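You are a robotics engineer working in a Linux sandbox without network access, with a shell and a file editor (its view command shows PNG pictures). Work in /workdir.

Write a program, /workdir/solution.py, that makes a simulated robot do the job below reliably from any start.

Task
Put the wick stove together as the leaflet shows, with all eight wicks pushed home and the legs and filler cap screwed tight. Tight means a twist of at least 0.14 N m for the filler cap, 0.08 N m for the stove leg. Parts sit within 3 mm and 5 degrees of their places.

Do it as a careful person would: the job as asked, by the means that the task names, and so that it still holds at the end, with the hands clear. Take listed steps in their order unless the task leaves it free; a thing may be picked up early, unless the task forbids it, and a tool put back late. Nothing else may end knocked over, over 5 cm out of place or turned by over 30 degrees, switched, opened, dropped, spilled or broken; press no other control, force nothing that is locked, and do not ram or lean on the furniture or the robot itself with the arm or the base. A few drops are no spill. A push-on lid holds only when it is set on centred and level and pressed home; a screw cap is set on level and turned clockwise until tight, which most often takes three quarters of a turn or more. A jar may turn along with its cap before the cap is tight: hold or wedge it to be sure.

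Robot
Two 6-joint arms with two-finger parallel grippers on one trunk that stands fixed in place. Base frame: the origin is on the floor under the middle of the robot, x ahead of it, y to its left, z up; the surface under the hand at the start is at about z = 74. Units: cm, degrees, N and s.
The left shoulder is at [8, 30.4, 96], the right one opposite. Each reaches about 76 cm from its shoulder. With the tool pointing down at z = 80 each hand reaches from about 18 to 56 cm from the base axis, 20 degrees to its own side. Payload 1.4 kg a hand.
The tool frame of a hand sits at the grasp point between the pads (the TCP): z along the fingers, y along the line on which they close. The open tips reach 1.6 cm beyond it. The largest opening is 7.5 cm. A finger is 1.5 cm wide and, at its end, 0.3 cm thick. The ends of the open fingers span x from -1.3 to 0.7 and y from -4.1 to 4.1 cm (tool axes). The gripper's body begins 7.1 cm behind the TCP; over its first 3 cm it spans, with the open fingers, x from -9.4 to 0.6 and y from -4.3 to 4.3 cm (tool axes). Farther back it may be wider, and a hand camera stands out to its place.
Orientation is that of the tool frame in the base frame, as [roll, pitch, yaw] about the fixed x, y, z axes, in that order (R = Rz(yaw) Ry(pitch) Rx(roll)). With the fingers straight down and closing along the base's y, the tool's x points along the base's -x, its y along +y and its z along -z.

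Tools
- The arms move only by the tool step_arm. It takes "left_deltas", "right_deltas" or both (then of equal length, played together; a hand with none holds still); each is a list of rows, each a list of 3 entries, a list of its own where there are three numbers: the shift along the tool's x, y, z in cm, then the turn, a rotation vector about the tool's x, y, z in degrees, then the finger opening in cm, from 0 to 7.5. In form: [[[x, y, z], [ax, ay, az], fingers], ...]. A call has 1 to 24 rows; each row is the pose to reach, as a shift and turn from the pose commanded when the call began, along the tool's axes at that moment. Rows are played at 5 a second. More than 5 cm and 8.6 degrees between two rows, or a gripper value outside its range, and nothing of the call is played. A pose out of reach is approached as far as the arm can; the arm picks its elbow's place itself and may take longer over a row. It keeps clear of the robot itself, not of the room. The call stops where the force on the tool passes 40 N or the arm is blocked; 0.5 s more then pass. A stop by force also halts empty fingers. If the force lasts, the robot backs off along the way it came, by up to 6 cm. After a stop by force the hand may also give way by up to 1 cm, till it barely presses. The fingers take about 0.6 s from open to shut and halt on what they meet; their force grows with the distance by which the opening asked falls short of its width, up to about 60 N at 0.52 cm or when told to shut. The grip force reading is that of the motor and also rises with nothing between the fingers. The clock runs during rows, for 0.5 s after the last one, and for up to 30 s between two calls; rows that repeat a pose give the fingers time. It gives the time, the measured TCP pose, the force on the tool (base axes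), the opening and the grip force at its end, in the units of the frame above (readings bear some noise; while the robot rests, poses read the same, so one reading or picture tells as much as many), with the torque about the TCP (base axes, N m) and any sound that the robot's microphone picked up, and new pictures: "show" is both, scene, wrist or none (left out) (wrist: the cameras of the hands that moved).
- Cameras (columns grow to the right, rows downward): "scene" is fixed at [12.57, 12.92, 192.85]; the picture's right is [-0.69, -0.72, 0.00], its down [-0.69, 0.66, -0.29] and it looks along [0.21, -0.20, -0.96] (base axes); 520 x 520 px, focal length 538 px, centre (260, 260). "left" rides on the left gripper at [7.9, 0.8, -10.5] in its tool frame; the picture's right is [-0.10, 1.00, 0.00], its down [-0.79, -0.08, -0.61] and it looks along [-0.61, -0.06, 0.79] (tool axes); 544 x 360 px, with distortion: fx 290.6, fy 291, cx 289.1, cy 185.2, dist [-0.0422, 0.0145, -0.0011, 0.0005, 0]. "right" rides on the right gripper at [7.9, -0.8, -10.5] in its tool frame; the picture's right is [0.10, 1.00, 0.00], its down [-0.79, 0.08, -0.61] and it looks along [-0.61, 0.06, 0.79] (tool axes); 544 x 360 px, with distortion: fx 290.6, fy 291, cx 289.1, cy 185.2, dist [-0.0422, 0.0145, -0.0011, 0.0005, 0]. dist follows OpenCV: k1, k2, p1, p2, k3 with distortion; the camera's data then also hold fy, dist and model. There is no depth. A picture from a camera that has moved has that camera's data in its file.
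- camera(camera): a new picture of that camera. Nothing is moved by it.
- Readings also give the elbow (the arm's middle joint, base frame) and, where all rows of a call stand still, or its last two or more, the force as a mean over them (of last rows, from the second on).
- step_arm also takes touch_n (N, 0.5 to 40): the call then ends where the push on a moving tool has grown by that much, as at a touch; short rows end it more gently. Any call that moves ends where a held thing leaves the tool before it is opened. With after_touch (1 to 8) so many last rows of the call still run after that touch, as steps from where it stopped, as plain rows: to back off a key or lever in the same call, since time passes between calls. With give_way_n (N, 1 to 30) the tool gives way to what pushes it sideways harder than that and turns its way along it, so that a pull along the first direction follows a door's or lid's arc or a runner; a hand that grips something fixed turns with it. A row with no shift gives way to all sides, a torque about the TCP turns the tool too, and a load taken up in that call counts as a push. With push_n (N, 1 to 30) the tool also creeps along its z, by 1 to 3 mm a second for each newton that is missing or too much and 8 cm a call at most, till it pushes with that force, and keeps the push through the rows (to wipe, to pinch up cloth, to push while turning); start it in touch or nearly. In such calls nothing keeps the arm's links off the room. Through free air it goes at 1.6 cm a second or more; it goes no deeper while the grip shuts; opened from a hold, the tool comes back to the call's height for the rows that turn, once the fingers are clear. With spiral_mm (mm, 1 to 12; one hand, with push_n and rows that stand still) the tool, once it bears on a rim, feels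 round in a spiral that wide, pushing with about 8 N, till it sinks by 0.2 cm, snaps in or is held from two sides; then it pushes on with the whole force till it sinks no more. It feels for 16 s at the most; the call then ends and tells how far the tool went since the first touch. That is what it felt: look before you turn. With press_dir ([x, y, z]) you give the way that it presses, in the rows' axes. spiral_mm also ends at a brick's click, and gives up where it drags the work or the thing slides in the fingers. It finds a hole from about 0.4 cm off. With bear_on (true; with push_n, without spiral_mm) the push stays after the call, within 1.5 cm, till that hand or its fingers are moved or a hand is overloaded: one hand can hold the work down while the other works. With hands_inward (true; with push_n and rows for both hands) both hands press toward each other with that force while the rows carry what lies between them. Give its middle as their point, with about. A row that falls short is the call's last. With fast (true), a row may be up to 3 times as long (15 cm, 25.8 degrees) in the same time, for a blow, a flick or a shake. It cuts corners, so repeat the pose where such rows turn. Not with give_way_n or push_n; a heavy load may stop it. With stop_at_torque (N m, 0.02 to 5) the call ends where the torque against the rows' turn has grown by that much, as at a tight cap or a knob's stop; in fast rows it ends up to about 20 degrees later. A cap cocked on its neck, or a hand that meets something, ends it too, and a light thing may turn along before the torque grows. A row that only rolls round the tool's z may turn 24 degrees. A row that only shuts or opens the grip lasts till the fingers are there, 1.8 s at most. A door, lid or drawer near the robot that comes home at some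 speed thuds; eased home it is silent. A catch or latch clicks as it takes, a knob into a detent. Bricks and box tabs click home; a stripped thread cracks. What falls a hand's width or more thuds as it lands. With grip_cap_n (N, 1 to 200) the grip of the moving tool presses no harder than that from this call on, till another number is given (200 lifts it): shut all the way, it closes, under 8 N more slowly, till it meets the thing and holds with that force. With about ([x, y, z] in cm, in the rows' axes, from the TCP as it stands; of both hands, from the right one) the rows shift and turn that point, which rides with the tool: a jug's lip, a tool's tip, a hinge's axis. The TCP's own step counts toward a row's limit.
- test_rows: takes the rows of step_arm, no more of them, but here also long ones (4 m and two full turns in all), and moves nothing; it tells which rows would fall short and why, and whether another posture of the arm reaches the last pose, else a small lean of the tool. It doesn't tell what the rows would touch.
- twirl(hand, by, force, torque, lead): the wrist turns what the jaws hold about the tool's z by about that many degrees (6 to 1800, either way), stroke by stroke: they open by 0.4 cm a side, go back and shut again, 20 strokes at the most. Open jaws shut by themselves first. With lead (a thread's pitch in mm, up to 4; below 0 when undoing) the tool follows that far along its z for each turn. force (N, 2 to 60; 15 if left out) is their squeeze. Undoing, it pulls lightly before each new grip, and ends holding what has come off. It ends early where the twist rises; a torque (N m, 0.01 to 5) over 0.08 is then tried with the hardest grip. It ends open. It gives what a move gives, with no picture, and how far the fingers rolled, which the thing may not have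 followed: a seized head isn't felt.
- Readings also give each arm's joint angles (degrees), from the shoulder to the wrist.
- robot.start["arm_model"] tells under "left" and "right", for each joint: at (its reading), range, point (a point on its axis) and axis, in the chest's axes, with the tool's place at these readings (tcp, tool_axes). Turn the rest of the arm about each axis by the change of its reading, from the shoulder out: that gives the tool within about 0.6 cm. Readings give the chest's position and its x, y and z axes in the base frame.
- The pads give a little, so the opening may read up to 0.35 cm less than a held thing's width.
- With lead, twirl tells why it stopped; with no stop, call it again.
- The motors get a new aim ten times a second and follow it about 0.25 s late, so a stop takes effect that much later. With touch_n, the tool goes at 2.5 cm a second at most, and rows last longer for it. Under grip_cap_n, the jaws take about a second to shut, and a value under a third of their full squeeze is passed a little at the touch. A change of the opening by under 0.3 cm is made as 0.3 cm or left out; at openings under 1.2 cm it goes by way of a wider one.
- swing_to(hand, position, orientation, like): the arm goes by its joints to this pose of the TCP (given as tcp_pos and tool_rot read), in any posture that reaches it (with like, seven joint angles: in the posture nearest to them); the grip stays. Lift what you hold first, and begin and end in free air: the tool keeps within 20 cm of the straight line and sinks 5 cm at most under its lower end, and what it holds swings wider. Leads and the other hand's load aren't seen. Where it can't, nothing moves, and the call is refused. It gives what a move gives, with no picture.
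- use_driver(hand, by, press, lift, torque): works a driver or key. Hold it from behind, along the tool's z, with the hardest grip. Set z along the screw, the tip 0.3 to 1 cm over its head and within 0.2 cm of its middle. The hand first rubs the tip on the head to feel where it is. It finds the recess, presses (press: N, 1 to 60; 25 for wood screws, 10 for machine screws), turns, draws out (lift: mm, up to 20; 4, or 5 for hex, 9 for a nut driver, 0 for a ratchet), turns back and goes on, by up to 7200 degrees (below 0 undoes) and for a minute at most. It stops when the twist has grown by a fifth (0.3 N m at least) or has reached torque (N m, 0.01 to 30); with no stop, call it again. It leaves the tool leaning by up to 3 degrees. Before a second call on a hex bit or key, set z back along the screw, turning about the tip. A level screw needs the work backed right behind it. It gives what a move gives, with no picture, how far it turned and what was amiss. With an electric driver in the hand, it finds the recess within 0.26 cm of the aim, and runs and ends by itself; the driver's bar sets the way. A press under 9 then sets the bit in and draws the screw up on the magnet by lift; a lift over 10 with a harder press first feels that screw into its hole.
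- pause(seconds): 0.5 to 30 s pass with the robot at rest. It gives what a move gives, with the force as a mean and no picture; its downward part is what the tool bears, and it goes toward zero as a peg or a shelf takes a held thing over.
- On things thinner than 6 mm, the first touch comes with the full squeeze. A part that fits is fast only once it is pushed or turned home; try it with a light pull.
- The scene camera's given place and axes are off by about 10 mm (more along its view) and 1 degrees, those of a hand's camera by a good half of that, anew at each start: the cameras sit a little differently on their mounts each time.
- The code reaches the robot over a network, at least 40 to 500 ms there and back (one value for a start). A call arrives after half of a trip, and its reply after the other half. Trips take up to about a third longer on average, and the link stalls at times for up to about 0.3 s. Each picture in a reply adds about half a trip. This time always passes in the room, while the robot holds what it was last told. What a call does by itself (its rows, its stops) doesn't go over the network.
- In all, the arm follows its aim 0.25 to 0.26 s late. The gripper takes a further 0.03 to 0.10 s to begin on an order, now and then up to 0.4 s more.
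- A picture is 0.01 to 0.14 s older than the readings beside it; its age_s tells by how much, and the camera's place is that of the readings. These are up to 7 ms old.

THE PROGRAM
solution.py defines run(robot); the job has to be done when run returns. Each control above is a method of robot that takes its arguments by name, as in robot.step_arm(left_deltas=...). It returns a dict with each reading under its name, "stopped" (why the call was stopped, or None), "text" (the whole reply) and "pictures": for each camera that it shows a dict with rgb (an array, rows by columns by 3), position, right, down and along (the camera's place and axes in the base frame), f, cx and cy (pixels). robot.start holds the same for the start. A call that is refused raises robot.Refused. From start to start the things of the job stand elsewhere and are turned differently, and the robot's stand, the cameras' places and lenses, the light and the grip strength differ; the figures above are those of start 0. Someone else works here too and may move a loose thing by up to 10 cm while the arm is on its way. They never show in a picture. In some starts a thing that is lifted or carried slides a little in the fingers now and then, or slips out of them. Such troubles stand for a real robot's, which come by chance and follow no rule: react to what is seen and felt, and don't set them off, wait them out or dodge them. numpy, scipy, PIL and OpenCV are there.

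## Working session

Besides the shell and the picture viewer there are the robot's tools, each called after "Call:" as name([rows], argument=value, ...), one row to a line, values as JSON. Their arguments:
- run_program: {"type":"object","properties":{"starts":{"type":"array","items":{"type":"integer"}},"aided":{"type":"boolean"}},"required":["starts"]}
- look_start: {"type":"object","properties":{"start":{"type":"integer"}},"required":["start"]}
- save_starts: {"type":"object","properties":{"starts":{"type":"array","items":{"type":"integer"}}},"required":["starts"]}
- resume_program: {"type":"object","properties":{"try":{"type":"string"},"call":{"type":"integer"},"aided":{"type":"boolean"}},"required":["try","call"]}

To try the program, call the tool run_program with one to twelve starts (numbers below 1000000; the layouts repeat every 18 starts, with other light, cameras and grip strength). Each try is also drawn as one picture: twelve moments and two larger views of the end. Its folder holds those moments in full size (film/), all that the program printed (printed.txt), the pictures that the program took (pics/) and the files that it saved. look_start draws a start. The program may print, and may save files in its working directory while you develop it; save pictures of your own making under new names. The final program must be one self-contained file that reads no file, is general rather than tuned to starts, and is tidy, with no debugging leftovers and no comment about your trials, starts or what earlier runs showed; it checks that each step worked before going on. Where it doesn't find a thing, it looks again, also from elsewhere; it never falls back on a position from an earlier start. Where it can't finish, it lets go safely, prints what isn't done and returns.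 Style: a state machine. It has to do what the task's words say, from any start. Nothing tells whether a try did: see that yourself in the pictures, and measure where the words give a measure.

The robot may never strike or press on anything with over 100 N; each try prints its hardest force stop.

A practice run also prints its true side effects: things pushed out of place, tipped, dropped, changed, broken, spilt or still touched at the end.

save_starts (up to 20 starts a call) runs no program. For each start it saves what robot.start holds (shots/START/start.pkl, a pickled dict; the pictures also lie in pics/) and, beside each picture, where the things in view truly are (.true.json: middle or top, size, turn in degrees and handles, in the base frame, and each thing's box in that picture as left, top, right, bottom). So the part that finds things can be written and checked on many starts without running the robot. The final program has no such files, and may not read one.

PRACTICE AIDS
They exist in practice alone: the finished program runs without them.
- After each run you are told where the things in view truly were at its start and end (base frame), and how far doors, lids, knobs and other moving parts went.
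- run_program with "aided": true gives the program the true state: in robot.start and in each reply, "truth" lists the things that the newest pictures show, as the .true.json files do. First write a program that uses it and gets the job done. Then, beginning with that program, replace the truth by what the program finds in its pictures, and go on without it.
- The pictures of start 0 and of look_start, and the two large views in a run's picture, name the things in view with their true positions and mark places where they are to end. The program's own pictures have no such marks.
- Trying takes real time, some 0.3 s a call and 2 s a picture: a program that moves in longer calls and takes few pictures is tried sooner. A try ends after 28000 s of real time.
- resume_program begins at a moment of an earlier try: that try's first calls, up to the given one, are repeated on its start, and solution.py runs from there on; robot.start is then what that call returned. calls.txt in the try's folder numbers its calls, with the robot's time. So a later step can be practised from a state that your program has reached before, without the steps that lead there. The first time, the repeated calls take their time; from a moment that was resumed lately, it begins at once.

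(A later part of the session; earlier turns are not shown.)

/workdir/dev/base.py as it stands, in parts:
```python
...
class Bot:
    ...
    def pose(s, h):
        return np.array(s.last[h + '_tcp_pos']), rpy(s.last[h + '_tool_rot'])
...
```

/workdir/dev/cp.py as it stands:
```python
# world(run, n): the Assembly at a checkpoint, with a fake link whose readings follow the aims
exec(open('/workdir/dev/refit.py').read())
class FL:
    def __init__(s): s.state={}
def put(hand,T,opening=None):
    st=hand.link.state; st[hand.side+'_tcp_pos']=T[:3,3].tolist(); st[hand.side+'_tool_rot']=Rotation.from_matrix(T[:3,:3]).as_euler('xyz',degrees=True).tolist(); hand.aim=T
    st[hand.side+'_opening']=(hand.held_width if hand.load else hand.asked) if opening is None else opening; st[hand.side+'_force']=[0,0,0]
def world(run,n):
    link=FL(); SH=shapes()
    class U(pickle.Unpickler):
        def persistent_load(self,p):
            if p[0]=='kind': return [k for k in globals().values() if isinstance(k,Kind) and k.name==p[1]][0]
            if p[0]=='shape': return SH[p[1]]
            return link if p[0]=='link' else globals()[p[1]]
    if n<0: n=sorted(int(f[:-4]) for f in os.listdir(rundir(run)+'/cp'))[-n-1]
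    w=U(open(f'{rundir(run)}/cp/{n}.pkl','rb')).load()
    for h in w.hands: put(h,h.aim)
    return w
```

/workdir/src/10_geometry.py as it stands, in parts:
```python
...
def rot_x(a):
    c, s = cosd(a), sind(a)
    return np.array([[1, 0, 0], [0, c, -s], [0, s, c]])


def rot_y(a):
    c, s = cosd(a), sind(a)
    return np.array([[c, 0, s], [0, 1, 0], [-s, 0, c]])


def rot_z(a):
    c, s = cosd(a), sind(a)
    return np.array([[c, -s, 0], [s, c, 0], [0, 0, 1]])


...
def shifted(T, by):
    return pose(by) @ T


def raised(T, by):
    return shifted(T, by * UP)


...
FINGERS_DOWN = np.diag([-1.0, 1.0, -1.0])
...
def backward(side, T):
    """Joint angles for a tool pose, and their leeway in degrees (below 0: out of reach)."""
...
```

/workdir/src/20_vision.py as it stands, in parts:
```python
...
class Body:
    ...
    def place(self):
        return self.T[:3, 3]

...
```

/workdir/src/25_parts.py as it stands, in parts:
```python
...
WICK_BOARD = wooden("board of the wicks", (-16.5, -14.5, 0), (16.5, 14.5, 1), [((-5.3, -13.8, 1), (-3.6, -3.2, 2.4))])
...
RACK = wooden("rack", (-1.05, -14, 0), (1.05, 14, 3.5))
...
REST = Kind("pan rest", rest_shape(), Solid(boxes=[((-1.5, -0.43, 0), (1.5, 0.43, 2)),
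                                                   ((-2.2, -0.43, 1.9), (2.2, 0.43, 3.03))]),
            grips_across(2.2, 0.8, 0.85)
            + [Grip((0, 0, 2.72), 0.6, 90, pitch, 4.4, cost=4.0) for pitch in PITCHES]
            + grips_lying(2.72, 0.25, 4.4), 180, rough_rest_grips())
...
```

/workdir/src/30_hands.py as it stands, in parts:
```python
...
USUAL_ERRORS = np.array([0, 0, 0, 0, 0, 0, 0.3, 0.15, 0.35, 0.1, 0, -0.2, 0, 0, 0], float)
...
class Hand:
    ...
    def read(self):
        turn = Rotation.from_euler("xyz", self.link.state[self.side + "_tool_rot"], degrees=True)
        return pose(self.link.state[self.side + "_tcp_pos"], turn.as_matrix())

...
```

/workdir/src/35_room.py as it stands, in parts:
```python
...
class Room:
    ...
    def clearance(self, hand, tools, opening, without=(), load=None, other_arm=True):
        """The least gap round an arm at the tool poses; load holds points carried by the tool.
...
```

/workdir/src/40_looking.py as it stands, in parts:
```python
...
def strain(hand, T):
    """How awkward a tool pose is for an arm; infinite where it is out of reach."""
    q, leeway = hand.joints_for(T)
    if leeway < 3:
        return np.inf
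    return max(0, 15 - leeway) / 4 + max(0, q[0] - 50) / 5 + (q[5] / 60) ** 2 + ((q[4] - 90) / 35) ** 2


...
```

```bash
cd /workdir && cat > /tmp/t3.py <<'EOF'
exec(open('/workdir/dev/cp.py').read())
w=world('23_0',807)
w.things=[t for t in w.things if t.fitted or t.kind not in (REST,)]
print([(t.kind.name,t.place.round(1).tolist()) for t in w.things if t.kind in (RACK,WICK_BOARD)])
for h in w.hands: h.errors=USUAL_ERRORS.copy()
h=w.hands[1]
rack=[t for t in w.things if t.kind is RACK][0]
for t in (rack,w.boards[1]): t.T=shifted(t.T,(25.5-26.3,0,0))
for x,y in [(20.3,-31.3),(19,-31.3),(21.5,-31),(20,-25),(20,-20),(20,-12),(20,-38),(19,-5)]:
    out=[]
    for roll in (0,10,-10,20,-20,30,-30):
        ok=[]
        for yaw in range(-180,180,10):
            for pitch in range(-50,50,5):
                R=rot_z(yaw)@rot_x(roll)@rot_y(-pitch)@FINGERS_DOWN; T=pose(np.array([x,y,76.4])-R@(-.1,0,1.5),R)
                if backward(h.side,T)[1]>2 and strain(h,T)<np.inf and w.clearance(h,[T,raised(T,3)],2.5,other_arm=False)>.1: ok.append((yaw,pitch))
        if ok: a=np.array(ok); out.append(f"r{roll}: yaw {sorted(set(a[:,0].tolist()))} p{a[:,1].min()}..{a[:,1].max()}".replace(', ',','))
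    print((x,y),' | '.join(out))
EOF
python3 /tmp/t3.py | cut -c1-420
```

```text
[('board of the wicks', [40.3, -25.7, 74.0]), ('rack', [26.3, -25.7, 75.0])]
(20.3, -31.3) r0: yaw [-30,20,30] p-10..-10 | r10: yaw [-30,-20,20,30] p-15..-5 | r-10: yaw [-30,20] p-15..-5 | r20: yaw [-10] p-10..-10 | r30: yaw [70,80,90] p0..20 | r-30: yaw [-90,-80,-70] p0..15
(19, -31.3) 
(21.5, -31) r0: yaw [30] p0..0
(20, -25) r30: yaw [90,100] p0..15 | r-30: yaw [-100,-90] p0..15
(20, -20) r30: yaw [90] p0..15 | r-30: yaw [-90] p0..15
(20, -12) r30: yaw [80] p15..15
(20, -38) r10: yaw [-60,-50] p-45..-40 | r-10: yaw [-60] p-45..-40 | r20: yaw [-50] p-40..-40 | r30: yaw [0,80,90,100] p-20..20 | r-30: yaw [-100,-90,-80] p-5..20
(19, -5) 
```

```bash
cd /workdir && wc -l src/* && ls dev
```

```text
   193 src/10_geometry.py
   473 src/20_vision.py
   257 src/25_parts.py
   211 src/30_hands.py
   131 src/35_room.py
   307 src/40_looking.py
   369 src/50_handling.py
   200 src/60_assembly.py
  2141 total
base.py
build.py
cp.py
e1.py
e2.py
e3.py
e4.py
ed.py
fit0.py
fits.py
geo.py
hooks.py
l.sh
lay0.pkl
lay1.pkl
lay10.pkl
lay11.pkl
lay12.pkl
lay13.pkl
lay14.pkl
lay15.pkl
lay16.pkl
lay17.pkl
lay2.pkl
lay3.pkl
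lay4.pkl
lay5.pkl
lay6.pkl
lay8.pkl
lay9.pkl
lib.py
log.sh
mfits.py
mont.py
old_50.py
refit.py
show.py
stat.py
sum.sh
summ.py
surv.py
t_err.py
t_err2.py
t_fing.py
t_fing2.py
t_margins.py
t_parts.py
t_parts2.py
t_parts3.py
t_plan.py
t_rest.py
t_stock.py
t_tank.py
t_tank2.py
t_tank3.py
x0.py
x1.py
x2.py
x3.py
x4.py
x5.py
```

```bash
cd /workdir && cat src/00* src/10_geometry.py src/20_vision.py 2>/dev/null
```

```text
"""Puts a wick stove together with two arms, guided by the cameras on their hands.

Every part is a small 3D model whose edges are fitted to the pictures. The tank serves as the
target on which the arms are calibrated, and each part is steered onto its seat by eye.
Units: cm, degrees, N. Poses are 4 x 4 matrices in the robot's base frame.
"""
import copy
import heapq
import itertools

import cv2
import numpy as np
from scipy.optimize import least_squares
from scipy.spatial.distance import cdist
from scipy.spatial.transform import Rotation

# ---------------------------------------------------------------------------------------------
# Poses
# ---------------------------------------------------------------------------------------------

UP = np.array([0.0, 0.0, 1.0])
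TABLE = 74.0
BOARD = 75.0


def sind(a):
    return np.sin(np.radians(a))


def cosd(a):
    return np.cos(np.radians(a))


def heading(v):
    return float(np.degrees(np.arctan2(v[1], v[0])))


def wrap(angle, period=360.0):
    return (angle + period / 2) % period - period / 2


def norm(v):
    return np.linalg.norm(v, axis=-1)


def unit(v):
    v = np.asarray(v, float)
    return v / np.maximum(norm(v), 1e-9)[..., None]


def rot_x(a):
    c, s = cosd(a), sind(a)
    return np.array([[1, 0, 0], [0, c, -s], [0, s, c]])


def rot_y(a):
    c, s = cosd(a), sind(a)
    return np.array([[c, 0, s], [0, 1, 0], [-s, 0, c]])


def rot_z(a):
    c, s = cosd(a), sind(a)
    return np.array([[c, -s, 0], [s, c, 0], [0, 0, 1]])


def from_rotvec(w):
    return cv2.Rodrigues(np.radians(np.asarray(w, float)))[0]


def to_rotvec(R):
    return Rotation.from_matrix(R[:3, :3]).as_rotvec(degrees=True)


def turn_onto(a, b):
    """The smallest rotation that takes direction a to direction b."""
    axis = np.cross(a, b)
    return from_rotvec(unit(axis) * np.degrees(np.arctan2(norm(axis), np.dot(a, b))))


def pose(p=(0, 0, 0), R=None):
    T = np.eye(4)
    T[:3, 3] = p
    if R is not None:
        T[:3, :3] = R
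    return T


def inverse(T):
    return pose(-T[:3, :3].T @ T[:3, 3], T[:3, :3].T)


def apply(T, X):
    return np.asarray(X, float) @ T[:3, :3].T + T[:3, 3]


def about(point, R):
    """The motion that turns by R about a point."""
    point = np.asarray(point, float)
    return pose(point - R @ point, R)


def shifted(T, by):
    return pose(by) @ T


def raised(T, by):
    return shifted(T, by * UP)


def between(A, B, share):
    turn = to_rotvec(B[:3, :3] @ A[:3, :3].T)
    return pose(A[:3, 3] + share * (B[:3, 3] - A[:3, 3]), from_rotvec(share * turn) @ A[:3, :3])


def gap(A, B):
    """Distance and angle between two poses."""
    return float(norm(A[:3, 3] - B[:3, 3])), float(norm(to_rotvec(A[:3, :3] @ B[:3, :3].T)))


def tilt(T):
    return float(np.degrees(np.arccos(np.clip(T[2, 2], -1, 1))))


def polar(radius, angle, z=0.0):
    return np.array([radius * cosd(angle), radius * sind(angle), z])


FINGERS_DOWN = np.diag([-1.0, 1.0, -1.0])


def tool_rotation(yaw, pitch=0.0):
    """The tool looking towards yaw, its fingers leaning forward by pitch and closing level."""
    return rot_z(yaw) @ rot_y(-pitch) @ FINGERS_DOWN


# ---------------------------------------------------------------------------------------------
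# Arm kinematics
# ---------------------------------------------------------------------------------------------

MIRROR = {"right": 1.0, "left": -1.0}
UPPER_ARM, FOREARM, ELBOW_BEND, WRIST_LINK = 26.40, 25.22, 13.76, 7.44
WRIST_IN_TOOL = np.array([-4.41, 0.0, -16.59])
JOINT_LOW = np.array([-148.0, -88.0, 2.0, -88.0, 2.0, -118.0])
JOINT_HIGH = np.array([173.0, 118.0, 175.0, 88.0, 178.0, 118.0])


def arm_root(side):
    return np.array([6.0, -30.0 * MIRROR[side], 96.0])


def bearing(side, point):
    return heading(np.asarray(point[:2]) - arm_root(side)[:2])


def arm_points(side, q):
    """Shoulder, elbow, end of the forearm and wrist centre for the joint angles q."""
    slopes = np.array([q[1], q[1] + q[2] - ELBOW_BEND, q[1] + q[2] + q[3]])
    lengths = np.array([UPPER_ARM, FOREARM, WRIST_LINK])
    out = 2.0 + np.r_[0.0, np.cumsum(lengths * sind(slopes))]
    height = np.r_[0.0, np.cumsum(lengths * cosd(slopes))]
    yaw = MIRROR[side] * q[0]
    return arm_root(side) + np.stack([out * cosd(yaw), out * sind(yaw), height], 1)


def forward(side, q):
    m = MIRROR[side]
    R = (rot_z(m * q[0]) @ rot_y(q[1] + q[2] + q[3] - 180) @ rot_x(m * (90 - q[4]))
         @ rot_z(-m * q[5]) @ FINGERS_DOWN)
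    return pose(arm_points(side, q)[3] - R @ WRIST_IN_TOOL, R)


def backward(side, T):
    """Joint angles for a tool pose, and their leeway in degrees (below 0: out of reach)."""
    m = MIRROR[side]
    wrist = apply(T, WRIST_IN_TOOL) - arm_root(side)
    yaw = heading(wrist)
    M = rot_z(-yaw) @ T[:3, :3] @ FINGERS_DOWN
    slope = 180 + np.degrees(np.arctan2(M[0, 2], M[2, 2]))
    lean = np.degrees(np.arcsin(np.clip(-M[1, 2], -1, 1)))
    roll = np.degrees(np.arctan2(M[1, 0], M[1, 1]))
    out = np.hypot(wrist[0], wrist[1]) - 2.0 - WRIST_LINK * sind(slope)
    height = wrist[2] - WRIST_LINK * cosd(slope)
    span = np.hypot(out, height)
    cosine = (span ** 2 - UPPER_ARM ** 2 - FOREARM ** 2) / (2 * UPPER_ARM * FOREARM)
    bend = np.degrees(np.arccos(np.clip(cosine, -1, 1)))
    shoulder = np.degrees(np.arctan2(out, height)
                          - np.arctan2(FOREARM * sind(bend), UPPER_ARM + FOREARM * cosd(bend)))
    elbow = bend + ELBOW_BEND
    q = np.array([m * yaw, shoulder, elbow, slope - shoulder - elbow, 90 - m * lean, -m * roll])
    stretch = 5.0 * (UPPER_ARM + FOREARM - 0.3 - span)
    return q, float(min((q - JOINT_LOW).min(), (JOINT_HIGH - q).min(), stretch))


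# ---------------------------------------------------------------------------------------------
# Shapes and their edges in a picture
# ---------------------------------------------------------------------------------------------

# Materials. At an edge, the one listed first tells which change of colour to look for.
# Cast iron shows light where it faces up, and dark elsewhere.
(FINGER, HOLE, COTTON, RED, GREEN, BRASS, PAPER, LIP, BORE, INSIDE, LIT, IRON, MESH, SHEET, STEEL, WOOD,
 NOTHING, CAST) = range(18)
CONTRAST = {FINGER: (-0.5, -0.5, -0.5), HOLE: (-0.6, -0.4, 0.0), (COTTON, WOOD): (-0.7, -0.2, 1.5),
            RED: (0.6, -1.0, 0.0), GREEN: (-1.0, 0.9, 0.0), BRASS: (0.45, 0.35, -1.0),
            PAPER: (0.3, 0.3, 0.3), LIP: (0.4, 0.4, 0.4), INSIDE: (-0.4, -0.4, -0.2),
            LIT: (0.6, -1.8, 1.3), IRON: (-0.5, -0.5, 0.0), MESH: (-0.4, -0.4, -0.2),
            WOOD: (1.0, -0.3, -0.7), (GREEN, BRASS): (-1.0, 0.5, 0.5), (LIT, IRON): (0.4, 0.4, 0.4),
            (COTTON, GREEN): (1.0, -0.9, 0.3), (COTTON, BRASS): (-0.45, -0.35, 1.0)}
BRIGHT_LINE = (0.0, 0.0, 0.0, 1.0)

# Colours, as ranges of log(red / green), log(blue / green) and log(brightness) against the table's.
COLOURS = {COTTON: ((0.045, 0.21), (-0.15, 0.14), (-0.45, 2)), LIP: ((0.04, 0.17), (-0.09, 0.16), (-0.6, 2)),
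           LIT: ((0.04, 0.18), (0.015, 0.17), (-0.8, 0.45)), IRON: ((0.035, 0.19), (0.0, 0.18), (-3, -0.2)),
           BRASS: ((0.1, 0.6), (-2, -0.55), (-3, 2)), RED: ((0.55, 3), (-0.6, 0.2), (-3, 2)),
           GREEN: ((-2, -0.2), (-0.45, 0.05), (-3, 2)), WOOD: ((0.17, 0.45), (-0.48, -0.16), (-3, 2))}
COMMON_TINTS = np.array([(0, 0), (0.28, -0.29), (0.09, 0.07)])  # table, wood and grey
TABLE_TINT = np.array([-0.08, -0.07])


def contrast_table():
    table = np.zeros((NOTHING + 1, NOTHING + 1, 4), np.float32)
    for a, b in itertools.combinations(range(NOTHING + 1), 2):
        table[a, b, :3] = CONTRAST.get((a, b), CONTRAST.get(a, 0.0))
        table[b, a] = -table[a, b]
    return table


EDGE_CONTRAST = contrast_table()


class Shape:
    """Turned surfaces with axes along z, and flat faces, each of some material."""

    def __init__(self, step=0.3):
        self.step = step
        self.cones = np.zeros((0, 8))
        self.triangles = np.zeros((0, 3, 3))
        self.triangle_material = np.zeros(0, int)
        self.creases = np.zeros((0, 6))
        self.glints = np.zeros((0, 6))

    def circle(self, radius, z, at=(0, 0)):
        count = int(np.clip(2 * np.pi * radius / self.step, 14, 100))
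        a = np.arange(count) * 360.0 / count
        return np.stack([at[0] + radius * cosd(a), at[1] + radius * sind(a), z + 0 * a,
                         -sind(a), cosd(a), 0 * a], 1)

    def bead(self, radius, z):
        """Adds a rolled rim, which shows as a bright line."""
        self.glints = np.vstack([self.glints, self.circle(radius, z)])
        return self

    def turned(self, profile, material, at=(0, 0), inner=None, creased=True):
        """Adds the surface of a profile of (radius, z), listed from the foot up and inwards."""
        for (r0, z0), (r1, z1) in zip(profile, profile[1:]):
            z1 += 1e-3 * (z0 == z1)
            row = [at[0], at[1], r0, z0, r1, z1, material, material if inner is None else inner]
            self.cones = np.vstack([self.cones, row])
        self.creases = np.vstack([self.creases] + [self.circle(r, z, at) for r, z in profile if r and creased])
        return self

    def face(self, corners, material):
        """Adds a flat face; all of it must be in sight from its first corner."""
        P = np.array(corners, float)
        fan = [[P[0], P[i], P[i + 1]] for i in range(1, len(P) - 1)]
        self.triangles = np.concatenate([self.triangles, fan])
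        self.triangle_material = np.r_[self.triangle_material, [material] * len(fan)]
        for a, b in zip(P, np.roll(P, -1, 0)):
            count = int(np.clip(round(norm(b - a) / self.step), 1, 40))
            share = (np.arange(count)[:, None] + 0.5) / count
            line = np.c_[a + share * (b - a), np.tile(unit(b - a), (count, 1))]
            self.creases = np.vstack([self.creases, line])
        self.creases = self.creases[np.unique(self.creases[:, :3].round(3), axis=0, return_index=True)[1]]
        return self

    def loft(self, sections, material):
        """Adds the solid that joins cross-sections with equally many corners."""
        self.face(sections[0], material).face(sections[-1], material)
        for A, B in zip(sections, sections[1:]):
            for i in range(len(A)):
                self.face([A[i - 1], A[i], B[i], B[i - 1]], material)
        return self

    def box(self, low, high, material, T=np.eye(4)):
        plan = [(low[0], low[1]), (high[0], low[1]), (high[0], high[1]), (low[0], high[1])]
        return self.loft([apply(T, [(x, y, z) for x, y in plan]) for z in (low[2], high[2])], material)

    def cast(self, eye, rays, up):
        """Distance to, and material of, what each ray meets first."""
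        depths, materials = [np.full((len(rays), 1), 1e6)], [np.full((len(rays), 1), NOTHING)]
        if len(self.cones):
            cx, cy, r0, z0, r1, z1, outer, inner = self.cones.T
            slope = (r1 - r0) / (z1 - z0)
            ox, oy, r = eye[0] - cx, eye[1] - cy, r0 + slope * (eye[2] - z0)
            dx, dy, dz = rays[:, :1], rays[:, 1:2], rays[:, 2:]
            a = dx * dx + dy * dy - (slope * dz) ** 2
            b = ox * dx + oy * dy - r * slope * dz
            square = b * b - a * (ox * ox + oy * oy - r * r)
            root = np.sqrt(np.maximum(square, 0))
            for sign, material in ((-1, outer), (1, inner)):
                t = (sign * root - b) / a
                z = eye[2] + t * dz
                depths.append(np.where((square > 0) & (t > 0) & ((z - z0) * (z - z1) <= 0), t, np.inf))
                materials.append(np.broadcast_to(material.astype(int), t.shape))
        if len(self.triangles):
            V = self.triangles - eye
            normals = np.cross(V, np.roll(V, -1, 1))
            volume = (V[:, 0] * normals[:, 1]).sum(1)
            sides = np.einsum("rk,tek->ert", rays, normals * np.sign(volume)[:, None, None])
            depths.append(np.where(sides.min(0) >= 0, np.abs(volume) / (sides.sum(0) + 1e-12), np.inf))
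            shade = np.where(np.abs(unit(normals.sum(1)) @ up) > 0.7, LIT, IRON)
            material = np.where(self.triangle_material == CAST, shade, self.triangle_material)
            materials.append(np.broadcast_to(material, depths[-1].shape))
        depths, materials = np.hstack(depths), np.hstack(materials)
        first = np.arange(len(rays)), depths.argmin(1)
        return depths[first], materials[first]

    def outline(self, eye):
        """Points and directions of all glints, all creases and the turned surfaces' flanks."""
        lines = [self.glints, self.creases]
        for cx, cy, r0, z0, r1, z1, _, _ in self.cones:
            count = int(abs(z1 - z0) / self.step)
            slope = (r1 - r0) / (z1 - z0)
            cosine = (r0 + slope * (eye[2] - z0)) / np.hypot(eye[0] - cx, eye[1] - cy)
            if count == 0 or abs(cosine) >= 1:
                continue
            share = (np.arange(count)[:, None] + 0.5) / count
            for sign in (-1, 1):
                a = heading(eye - (cx, cy, 0)) + sign * np.degrees(np.arccos(cosine))
                foot, top = polar(r0, a, z0), polar(r1, a, z1)
                lines.append(np.c_[(cx, cy, 0) + foot + share * (top - foot),
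                                   np.tile(unit(top - foot), (count, 1))])
        lines = np.vstack(lines)
        return lines[:, :3], lines[:, 3:]


class Body:
    """A shape at a pose."""

    def __init__(self, shape, T):
        self.shape, self.T = shape, T

    @property
    def place(self):
        return self.T[:3, 3]

    def cast(self, eye, rays):
        return self.shape.cast(apply(inverse(self.T), eye), rays @ self.T[:3, :3], self.T[2, :3])


class Shot:
    """A picture, the pose T of its camera, and the robot's own parts that show in it."""

    def __init__(self, picture, T, fingers):
        self.rgb = cv2.GaussianBlur(np.asarray(picture["rgb"], np.float32), (0, 0), 0.7)
        self.focal = np.array([picture["f"], picture.get("fy", picture["f"])], float)
        self.centre = np.array([picture["cx"], picture["cy"]], float)
        self.lens = np.array(picture.get("dist", np.zeros(5)), float)
        self.size = np.array(self.rgb.shape[1::-1])
        self.T = T
        self.fingers = [(f.shape, inverse(self.T) @ f.T) for f in fingers]
        light = cv2.GaussianBlur(self.rgb.mean(2), (0, 0), 4)[..., None] + 40
        self.slopes = [cv2.Sobel(self.rgb, cv2.CV_32F, *d) * 20 / light for d in ((1, 0), (0, 1))]
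        self.relief = self.rgb.min(2) * 100 / light[..., 0]
        self.tints, self.maps = balanced_tints(self.rgb), {}

    @property
    def eye(self):
        return self.T[:3, 3]

    def from_pose(self, T, fingers=None):
        """The same picture with its camera at another pose."""
        shot = copy.copy(self)
        shot.T = T
        if fingers is not None:
            shot.fingers = [(f.shape, inverse(T) @ f.T) for f in fingers]
        return shot

    def own_parts(self):
        return [Body(shape, self.T @ T) for shape, T in self.fingers]

    def project(self, X):
        Y = apply(inverse(self.T), X)
        depth = np.maximum(Y[..., 2], 0.1)
        x, y = Y[..., 0] / depth, Y[..., 1] / depth
        k1, k2, p1, p2, _ = self.lens
        r2 = x * x + y * y
        gain = 1 + k1 * r2 + k2 * r2 * r2
        bent = np.stack([x * gain + 2 * p1 * x * y + p2 * (r2 + 2 * x * x),
                         y * gain + 2 * p2 * x * y + p1 * (r2 + 2 * y * y)], -1)
        return bent * self.focal + self.centre

    def rays(self, pixels):
        flat = (np.asarray(pixels, float).reshape(-1, 1, 2) - self.centre) / self.focal
        flat = cv2.undistortPoints(flat, np.eye(3), self.lens)[:, 0] if len(flat) else flat[:, 0]
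        return unit(np.c_[flat, np.ones(len(flat))]) @ self.T[:3, :3].T

    def shows(self, pixels, margin=3):
        return ((pixels > margin) & (pixels < self.size - 1 - margin)).all(-1)

    def likeness(self, material):
        """How far each pixel has the material's colour, from 0 to 1."""
        if material not in self.maps:
            low, high = np.array(COLOURS[material], np.float32).T
            inside = np.minimum(self.tints - low, high - self.tints) / np.float32((0.04, 0.04, 0.2))
            self.maps[material] = np.clip(0.5 + inside.min(2), 0, 1)
        return self.maps[material]

    def beside_fingers(self):
        """1 for the pixels that do not show the camera's own gripper."""
        if FINGER not in self.maps:
            pixels = np.stack(np.meshgrid(*(np.arange(2, n, 4) for n in self.size)), -1)
            free = cast_all(self.own_parts(), self.eye, self.rays(pixels))[1] == NOTHING
            free = cv2.erode(free.reshape(pixels.shape[:2]).astype(np.float32), np.ones((3, 3), np.uint8))
            self.maps[FINGER] = cv2.resize(free, self.size, interpolation=cv2.INTER_NEAREST)
        return self.maps[FINGER]

    def uncovered(self, hulls):
        """1 for the pixels that show neither the gripper nor one of the hulls (sets of points)."""
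        free = self.beside_fingers().copy()
        for points in hulls:
            points = points[apply(inverse(self.T), points)[:, 2] > 2]
            if len(points) > 2:
                corners = cv2.convexHull(np.clip(self.project(points), -3000, 3000).astype(np.int32))
                cv2.fillConvexPoly(free, corners, 0)
                cv2.polylines(free, [corners], True, 0, 5)
        return free

    def beside_cloth(self):
        """1 for the pixels that show no blue checked cloth."""
        blue = (self.tints[..., 1] > 0.22).astype(np.float32)
        return 1 - cv2.morphologyEx(cv2.medianBlur(blue, 3), cv2.MORPH_CLOSE, np.ones((29, 29), np.uint8))

    def sight(self, points, free):
        """How well each of a grid of points can be made out, from 0 to 1."""
        pixels, distance = self.project(points), norm(points - self.eye)
        clear = (sample(free, pixels) > 0.5) & self.shows(pixels, 10) & (distance < FARTHEST)
        return clear * np.minimum(1, 32 / distance) ** 2

    def edge_strength(self, pixels, normals, contrast):
        """How well the picture at pixels [edge, trial] shows each edge's change of colour."""
        sx, sy = (sample(s, pixels) for s in self.slopes)
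        across = sx * normals[:, None, :1] + sy * normals[:, None, 1:]
        known = np.abs(contrast).sum(1)[:, None] > 0
        strength = np.where(known, (across * contrast[:, None, :3]).sum(-1), 0.6 * norm(across))
        glint = contrast[:, 3] > 0
        if glint.any():
            a, b, c = (sample(self.relief, pixels[glint] + d * normals[glint, None]) for d in (-2, 0, 2))
            strength[glint] = b - 0.5 * (a + c) - 0.25 * np.abs(a - c)
        return strength


def balanced_tints(rgb):
    """The colours of a picture, freed of the camera's cast and gain."""
    logs = np.log(rgb + 8)
    tints = np.stack([logs[..., 0] - logs[..., 1], logs[..., 2] - logs[..., 1], logs.mean(2)], 2)
    some = tints[::8, ::8].reshape(-1, 3)
    casts = TABLE_TINT + np.array(list(itertools.product(np.arange(-0.06, 0.061, 0.015), repeat=2)))
    near = np.stack([np.exp(-(cdist(casts + tint, some[:, :2]) / 0.025) ** 2) for tint in COMMON_TINTS])
    best = np.sqrt(near.mean(2)).sum(0).argmax()
    weights = near[:2, best].sum(0) + 1e-6
    return tints - np.float32([*casts[best], np.average(some[:, 2], weights=weights)])


def stated_camera(picture):
    U, _, Vt = np.linalg.svd(np.stack([picture["right"], picture["down"], picture["along"]], 1))
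    return pose(picture["position"], U @ Vt)


def sample(image, pixels):
    """Image values at pixels [n, m, 2]; 0 outside the image."""
    pixels = np.clip(pixels, -9, 9999).astype(np.float32)
    return cv2.remap(image, pixels[..., 0], pixels[..., 1], cv2.INTER_LINEAR)


def cast_all(bodies, eye, rays):
    depths, materials = (np.array(v) for v in zip(*[b.cast(eye, rays) for b in bodies]))
    first = depths.argmin(0), np.arange(len(rays))
    return depths[first], materials[first]


class Edges:
    """The points at which some bodies should show an edge in a shot."""

    def __init__(self, shot, bodies, others=()):
        self.shot = shot
        scene = [*bodies, *others, *shot.own_parts()]
        outlines = [(b.T, *b.shape.outline(apply(inverse(b.T), shot.eye))) for b in bodies]
        X = np.vstack([apply(T, points) for T, points, _ in outlines])
        along = np.vstack([directions @ T[:3, :3].T for T, _, directions in outlines])
        glint = np.concatenate([np.arange(len(o[1])) < len(b.shape.glints) for b, o in zip(bodies, outlines)])
        keep = shot.shows(shot.project(X))
        X, along, glint = X[keep], along[keep], glint[keep]
        keep = cast_all(scene, shot.eye, unit(X - shot.eye))[0] > norm(X - shot.eye) - 0.06
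        X, along, glint = X[keep], along[keep], glint[keep]
        pixels = shot.project(X)
        normals = unit((shot.project(X + 0.01 * along) - pixels)[:, ::-1] * (1, -1))
        probes = pixels + np.array([-1.6, -0.1, 0.1, 1.6])[:, None, None] * normals
        m = cast_all(scene, shot.eye, shot.rays(probes))[1].reshape(4, -1)
        keep = (m[0] == m[1]) & (m[2] == m[3]) & (m[1] != m[2]) | glint
        if shot.fingers:
            keep &= m.min(0) != FINGER
        self.X, self.normals, self.sides = X[keep], normals[keep], m[1:3].T[keep]
        self.contrast = np.where(glint[:, None], BRIGHT_LINE, EDGE_CONTRAST[m[2], m[1]])[keep]

    def __len__(self):
        return len(self.X)

    def thinned(self, count):
        keep = np.unique(np.linspace(0, len(self) - 1, min(count, len(self))).astype(int))
        self.X, self.normals, self.sides, self.contrast = (
            values[keep] for values in (self.X, self.normals, self.sides, self.contrast))
        return self

    def scores(self, pixels):
        """Mean clipped edge strength for trial places pixels [edge, trial]."""
        return np.clip(self.shot.edge_strength(pixels, self.normals, self.contrast), -10, 25).mean(0)

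    def colour_scores(self, pixels, material, likeness):
        """How far the material's colour lies on its side of the outline, and only there."""
        side = np.diff((self.sides == material).astype(int))[:, 0]
        step = 1.8 * (side[:, None] * self.normals)[side != 0, None]
        if len(step) == 0:
            return np.zeros(pixels.shape[1])
        inner, outer = (sample(likeness, pixels[side != 0] + d) for d in (step, -1.5 * step))
        return (inner - outer).mean(0)

    def best_shift(self, reach):
        """The shift of the whole outline in the picture that matches best."""
        steps = np.arange(-reach, reach + 1, 2.0 if reach > 12 else 1.0)
        shifts = np.stack(np.meshgrid(steps, steps), -1).reshape(-1, 2)
        few = copy.copy(self).thinned(120)
        scores = few.scores(self.shot.project(few.X)[:, None] + shifts)
        return shifts[np.argmax(scores * (1 - 0.1 * (norm(shifts) / reach) ** 2))]

    def search(self, pixels, reach):
        """The strongest edge near each of the pixels along its normal: place and strength."""
        steps = np.arange(-reach - 0.5, reach + 0.51, 0.5)
        trials = pixels[:, None] + steps[:, None] * self.normals[:, None]
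        strength = self.shot.edge_strength(trials, self.normals, self.contrast)
        i = np.clip((strength * np.exp(-0.5 * (steps / reach) ** 2)).argmax(1), 1, len(steps) - 2)
        a, b, c = (strength[np.arange(len(i)), i + k] for k in (-1, 0, 1))
        offset = steps[i] + 0.5 * np.clip(0.5 * (a - c) / np.minimum(a - 2 * b + c, -1e-6), -1, 1)
        return pixels + offset[:, None] * self.normals, b


class Fit:
    """The outcome of a fit: the motion that it made, and how well the edges then agree."""

    def __init__(self, motion, agreement, points):
        self.motion, self.agreement, self.points = motion, agreement, points

    def good(self, agreement=0.5, points=15):
        return self.agreement >= agreement and self.points >= points


def fit(shots, bodies, spread, others=(), frame=None, jump=0, reaches=(5, 3.5, 2.5, 2, 2)):
    """Moves the bodies together till their edges lie on those in the shots.

    spread: how far they may be off, as three shifts along and three turns about frame's axes.
    jump: how far off they may be in the pictures, in pixels, if more than the first reach.
    """
    frame = pose(bodies[0].place) if frame is None else frame
    start = [b.T for b in bodies]
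    spread, x = np.asarray(spread, float), np.zeros(6)
    motion, agreement, count = np.eye(4), 0.0, 0
    for turn, reach in enumerate(reaches):
        if turn in (0, 1, 3):
            sets = [e for e in (Edges(s, bodies, others) for s in shots) if len(e) >= 4]
            local = [apply(inverse(motion @ frame), e.X) for e in sets]
        if not sets:
            return Fit(motion, 0.0, 0)
        targets, clear = [], []
        for e, P in zip(sets, local):
            shift = e.best_shift(jump) if jump and turn == 0 else 0.0
            found, strength = e.search(e.shot.project(apply(motion @ frame, P)) + shift, reach)
            targets.append(found)
            clear.append(np.clip((strength - 2) / 10, 0, 1))
        clear = np.concatenate(clear)
        weights = clear * np.concatenate([np.full(len(e), min(1.0, 60 / len(e))) for e in sets])
        for inner in range(4):
            F = motion @ frame
            rows, errors = [], []
            for e, P, found in zip(sets, local, targets):
                X = apply(F, P)
                pixels = e.shot.project(X)
                pull = np.stack([((e.shot.project(X + 0.01 * axis) - pixels) * e.normals).sum(1) / 0.01
                                 for axis in F[:3, :3].T], 1)
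                rows.append(np.c_[pull, np.radians(np.cross(P, pull))])
                errors.append(((found - pixels) * e.normals).sum(1))
            J, errors = np.vstack(rows), np.concatenate(errors)
            tolerance = max(0.8, reach / 4) + (jump if turn == inner == 0 else 0)
            w = weights / (1 + (errors / tolerance) ** 2) / 0.7 ** 2
            x += np.linalg.solve(J.T @ (J * w[:, None]) + np.diag(spread ** -2),
                                 J.T @ (w * errors) - x / spread ** 2)
            motion = frame @ pose(x[:3], from_rotvec(x[3:])) @ inverse(frame)
        for b, T in zip(bodies, start):
            b.T = motion @ T
        count, share = len(errors), np.concatenate([np.full(len(e), min(1.0, 40 / len(e))) for e in sets])
        agreement = float(np.average((np.abs(errors) < 1.2) & (clear > 0.25 * clear.max()), weights=share))
    return Fit(motion, agreement, count)


def match(shots, bodies, spread, enough=0.7, tries=5, frame=None, **options):
    """Fits from several starting poses within the spread and keeps the best outcome."""
    frame = pose(bodies[0].place) if frame is None else frame
    start, best = [b.T for b in bodies], Fit(np.eye(4), -1.0, 0)
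    chance = np.random.default_rng(1)
    for attempt in range(tries):
        x = chance.uniform(-1, 1, 6) * spread * (attempt > 0)
        nudge = frame @ pose(x[:3], from_rotvec(x[3:])) @ inverse(frame)
        for b, T in zip(bodies, start):
            b.T = nudge @ T
        outcome = fit(shots, bodies, spread, frame=nudge @ frame, **options)
        if outcome.agreement > best.agreement:
            best = Fit(outcome.motion @ nudge, outcome.agreement, outcome.points)
        if best.agreement >= enough:
            break
    for b, T in zip(bodies, start):
        b.T = best.motion @ T
    return best



SCAN_STEP, SCAN_TILE, FARTHEST = 0.3, 20, 65.0


def grid(low, high):
    x, y = (np.arange(a, b, SCAN_STEP) for a, b in zip(low[:2], high[:2]))
    return np.stack(np.meshgrid(x, y, [TABLE], indexing="ij"), -1)[:, :, 0]


class Sketch:
    """What is looked for in a search: a shape in some postures, a point on it and its colour there."""

    def __init__(self, shape, mark, colour=None, turns=(0,), posture=np.eye(4), least=0.3):
        self.shape, self.mark, self.colour, self.least = shape, np.array(mark, float), colour, least
        self.postures = [pose(R=rot_z(a)) @ posture for a in turns]

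    def scan(self, shot, likeness, posture, places, wanted):
        """How well a shot shows the sketch at those of a grid of places that are wanted."""
        scores = np.zeros(places.shape[:2], np.float32)
        bare = shot.from_pose(shot.T, ())
        for i, j in itertools.product(*(range(0, n, SCAN_TILE) for n in places.shape[:2])):
            part = np.s_[i:i + SCAN_TILE, j:j + SCAN_TILE]
            if wanted[part].any():
                spots = places[part][wanted[part]]
                edges = Edges(bare, [Body(self.shape, shifted(posture, spots.mean(0)))]).thinned(40)
                if len(edges) >= 8:
                    pixels = shot.project(edges.X[:, None] + (spots - spots.mean(0)))
                    sharp = np.clip(edges.scores(pixels) / 12, 0, 1)
                    fitting = sharp if self.colour is None else edges.colour_scores(pixels, self.colour, likeness)
                    scores[part][wanted[part]] = np.sqrt(sharp * np.maximum(fitting, 0))
        return cv2.dilate(scores, np.ones((5, 5), np.uint8))

    def evidence(self, shots, places, hulls):
        """How well the shots together show each posture at each of the places, from 0 to 1."""
        total, count = np.zeros((len(self.postures), *places.shape[:2])), np.zeros(places.shape[:2])
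        marks = places + apply(self.postures[0], self.mark)
        for shot in shots:
            free = shot.uncovered(hulls) * shot.beside_cloth()
            sight = shot.sight(marks, free)
            likeness = free if self.colour is None else free * shot.likeness(self.colour)
            wanted = sight * sample(cv2.dilate(likeness, np.ones((3, 3), np.uint8)), shot.project(marks)) > 0.1
            total += [sight * self.scan(shot, likeness, posture, places, wanted) for posture in self.postures]
            count += sight
        return np.array([cv2.GaussianBlur(t / (count + 0.5), (0, 0), 1) for t in total])
```

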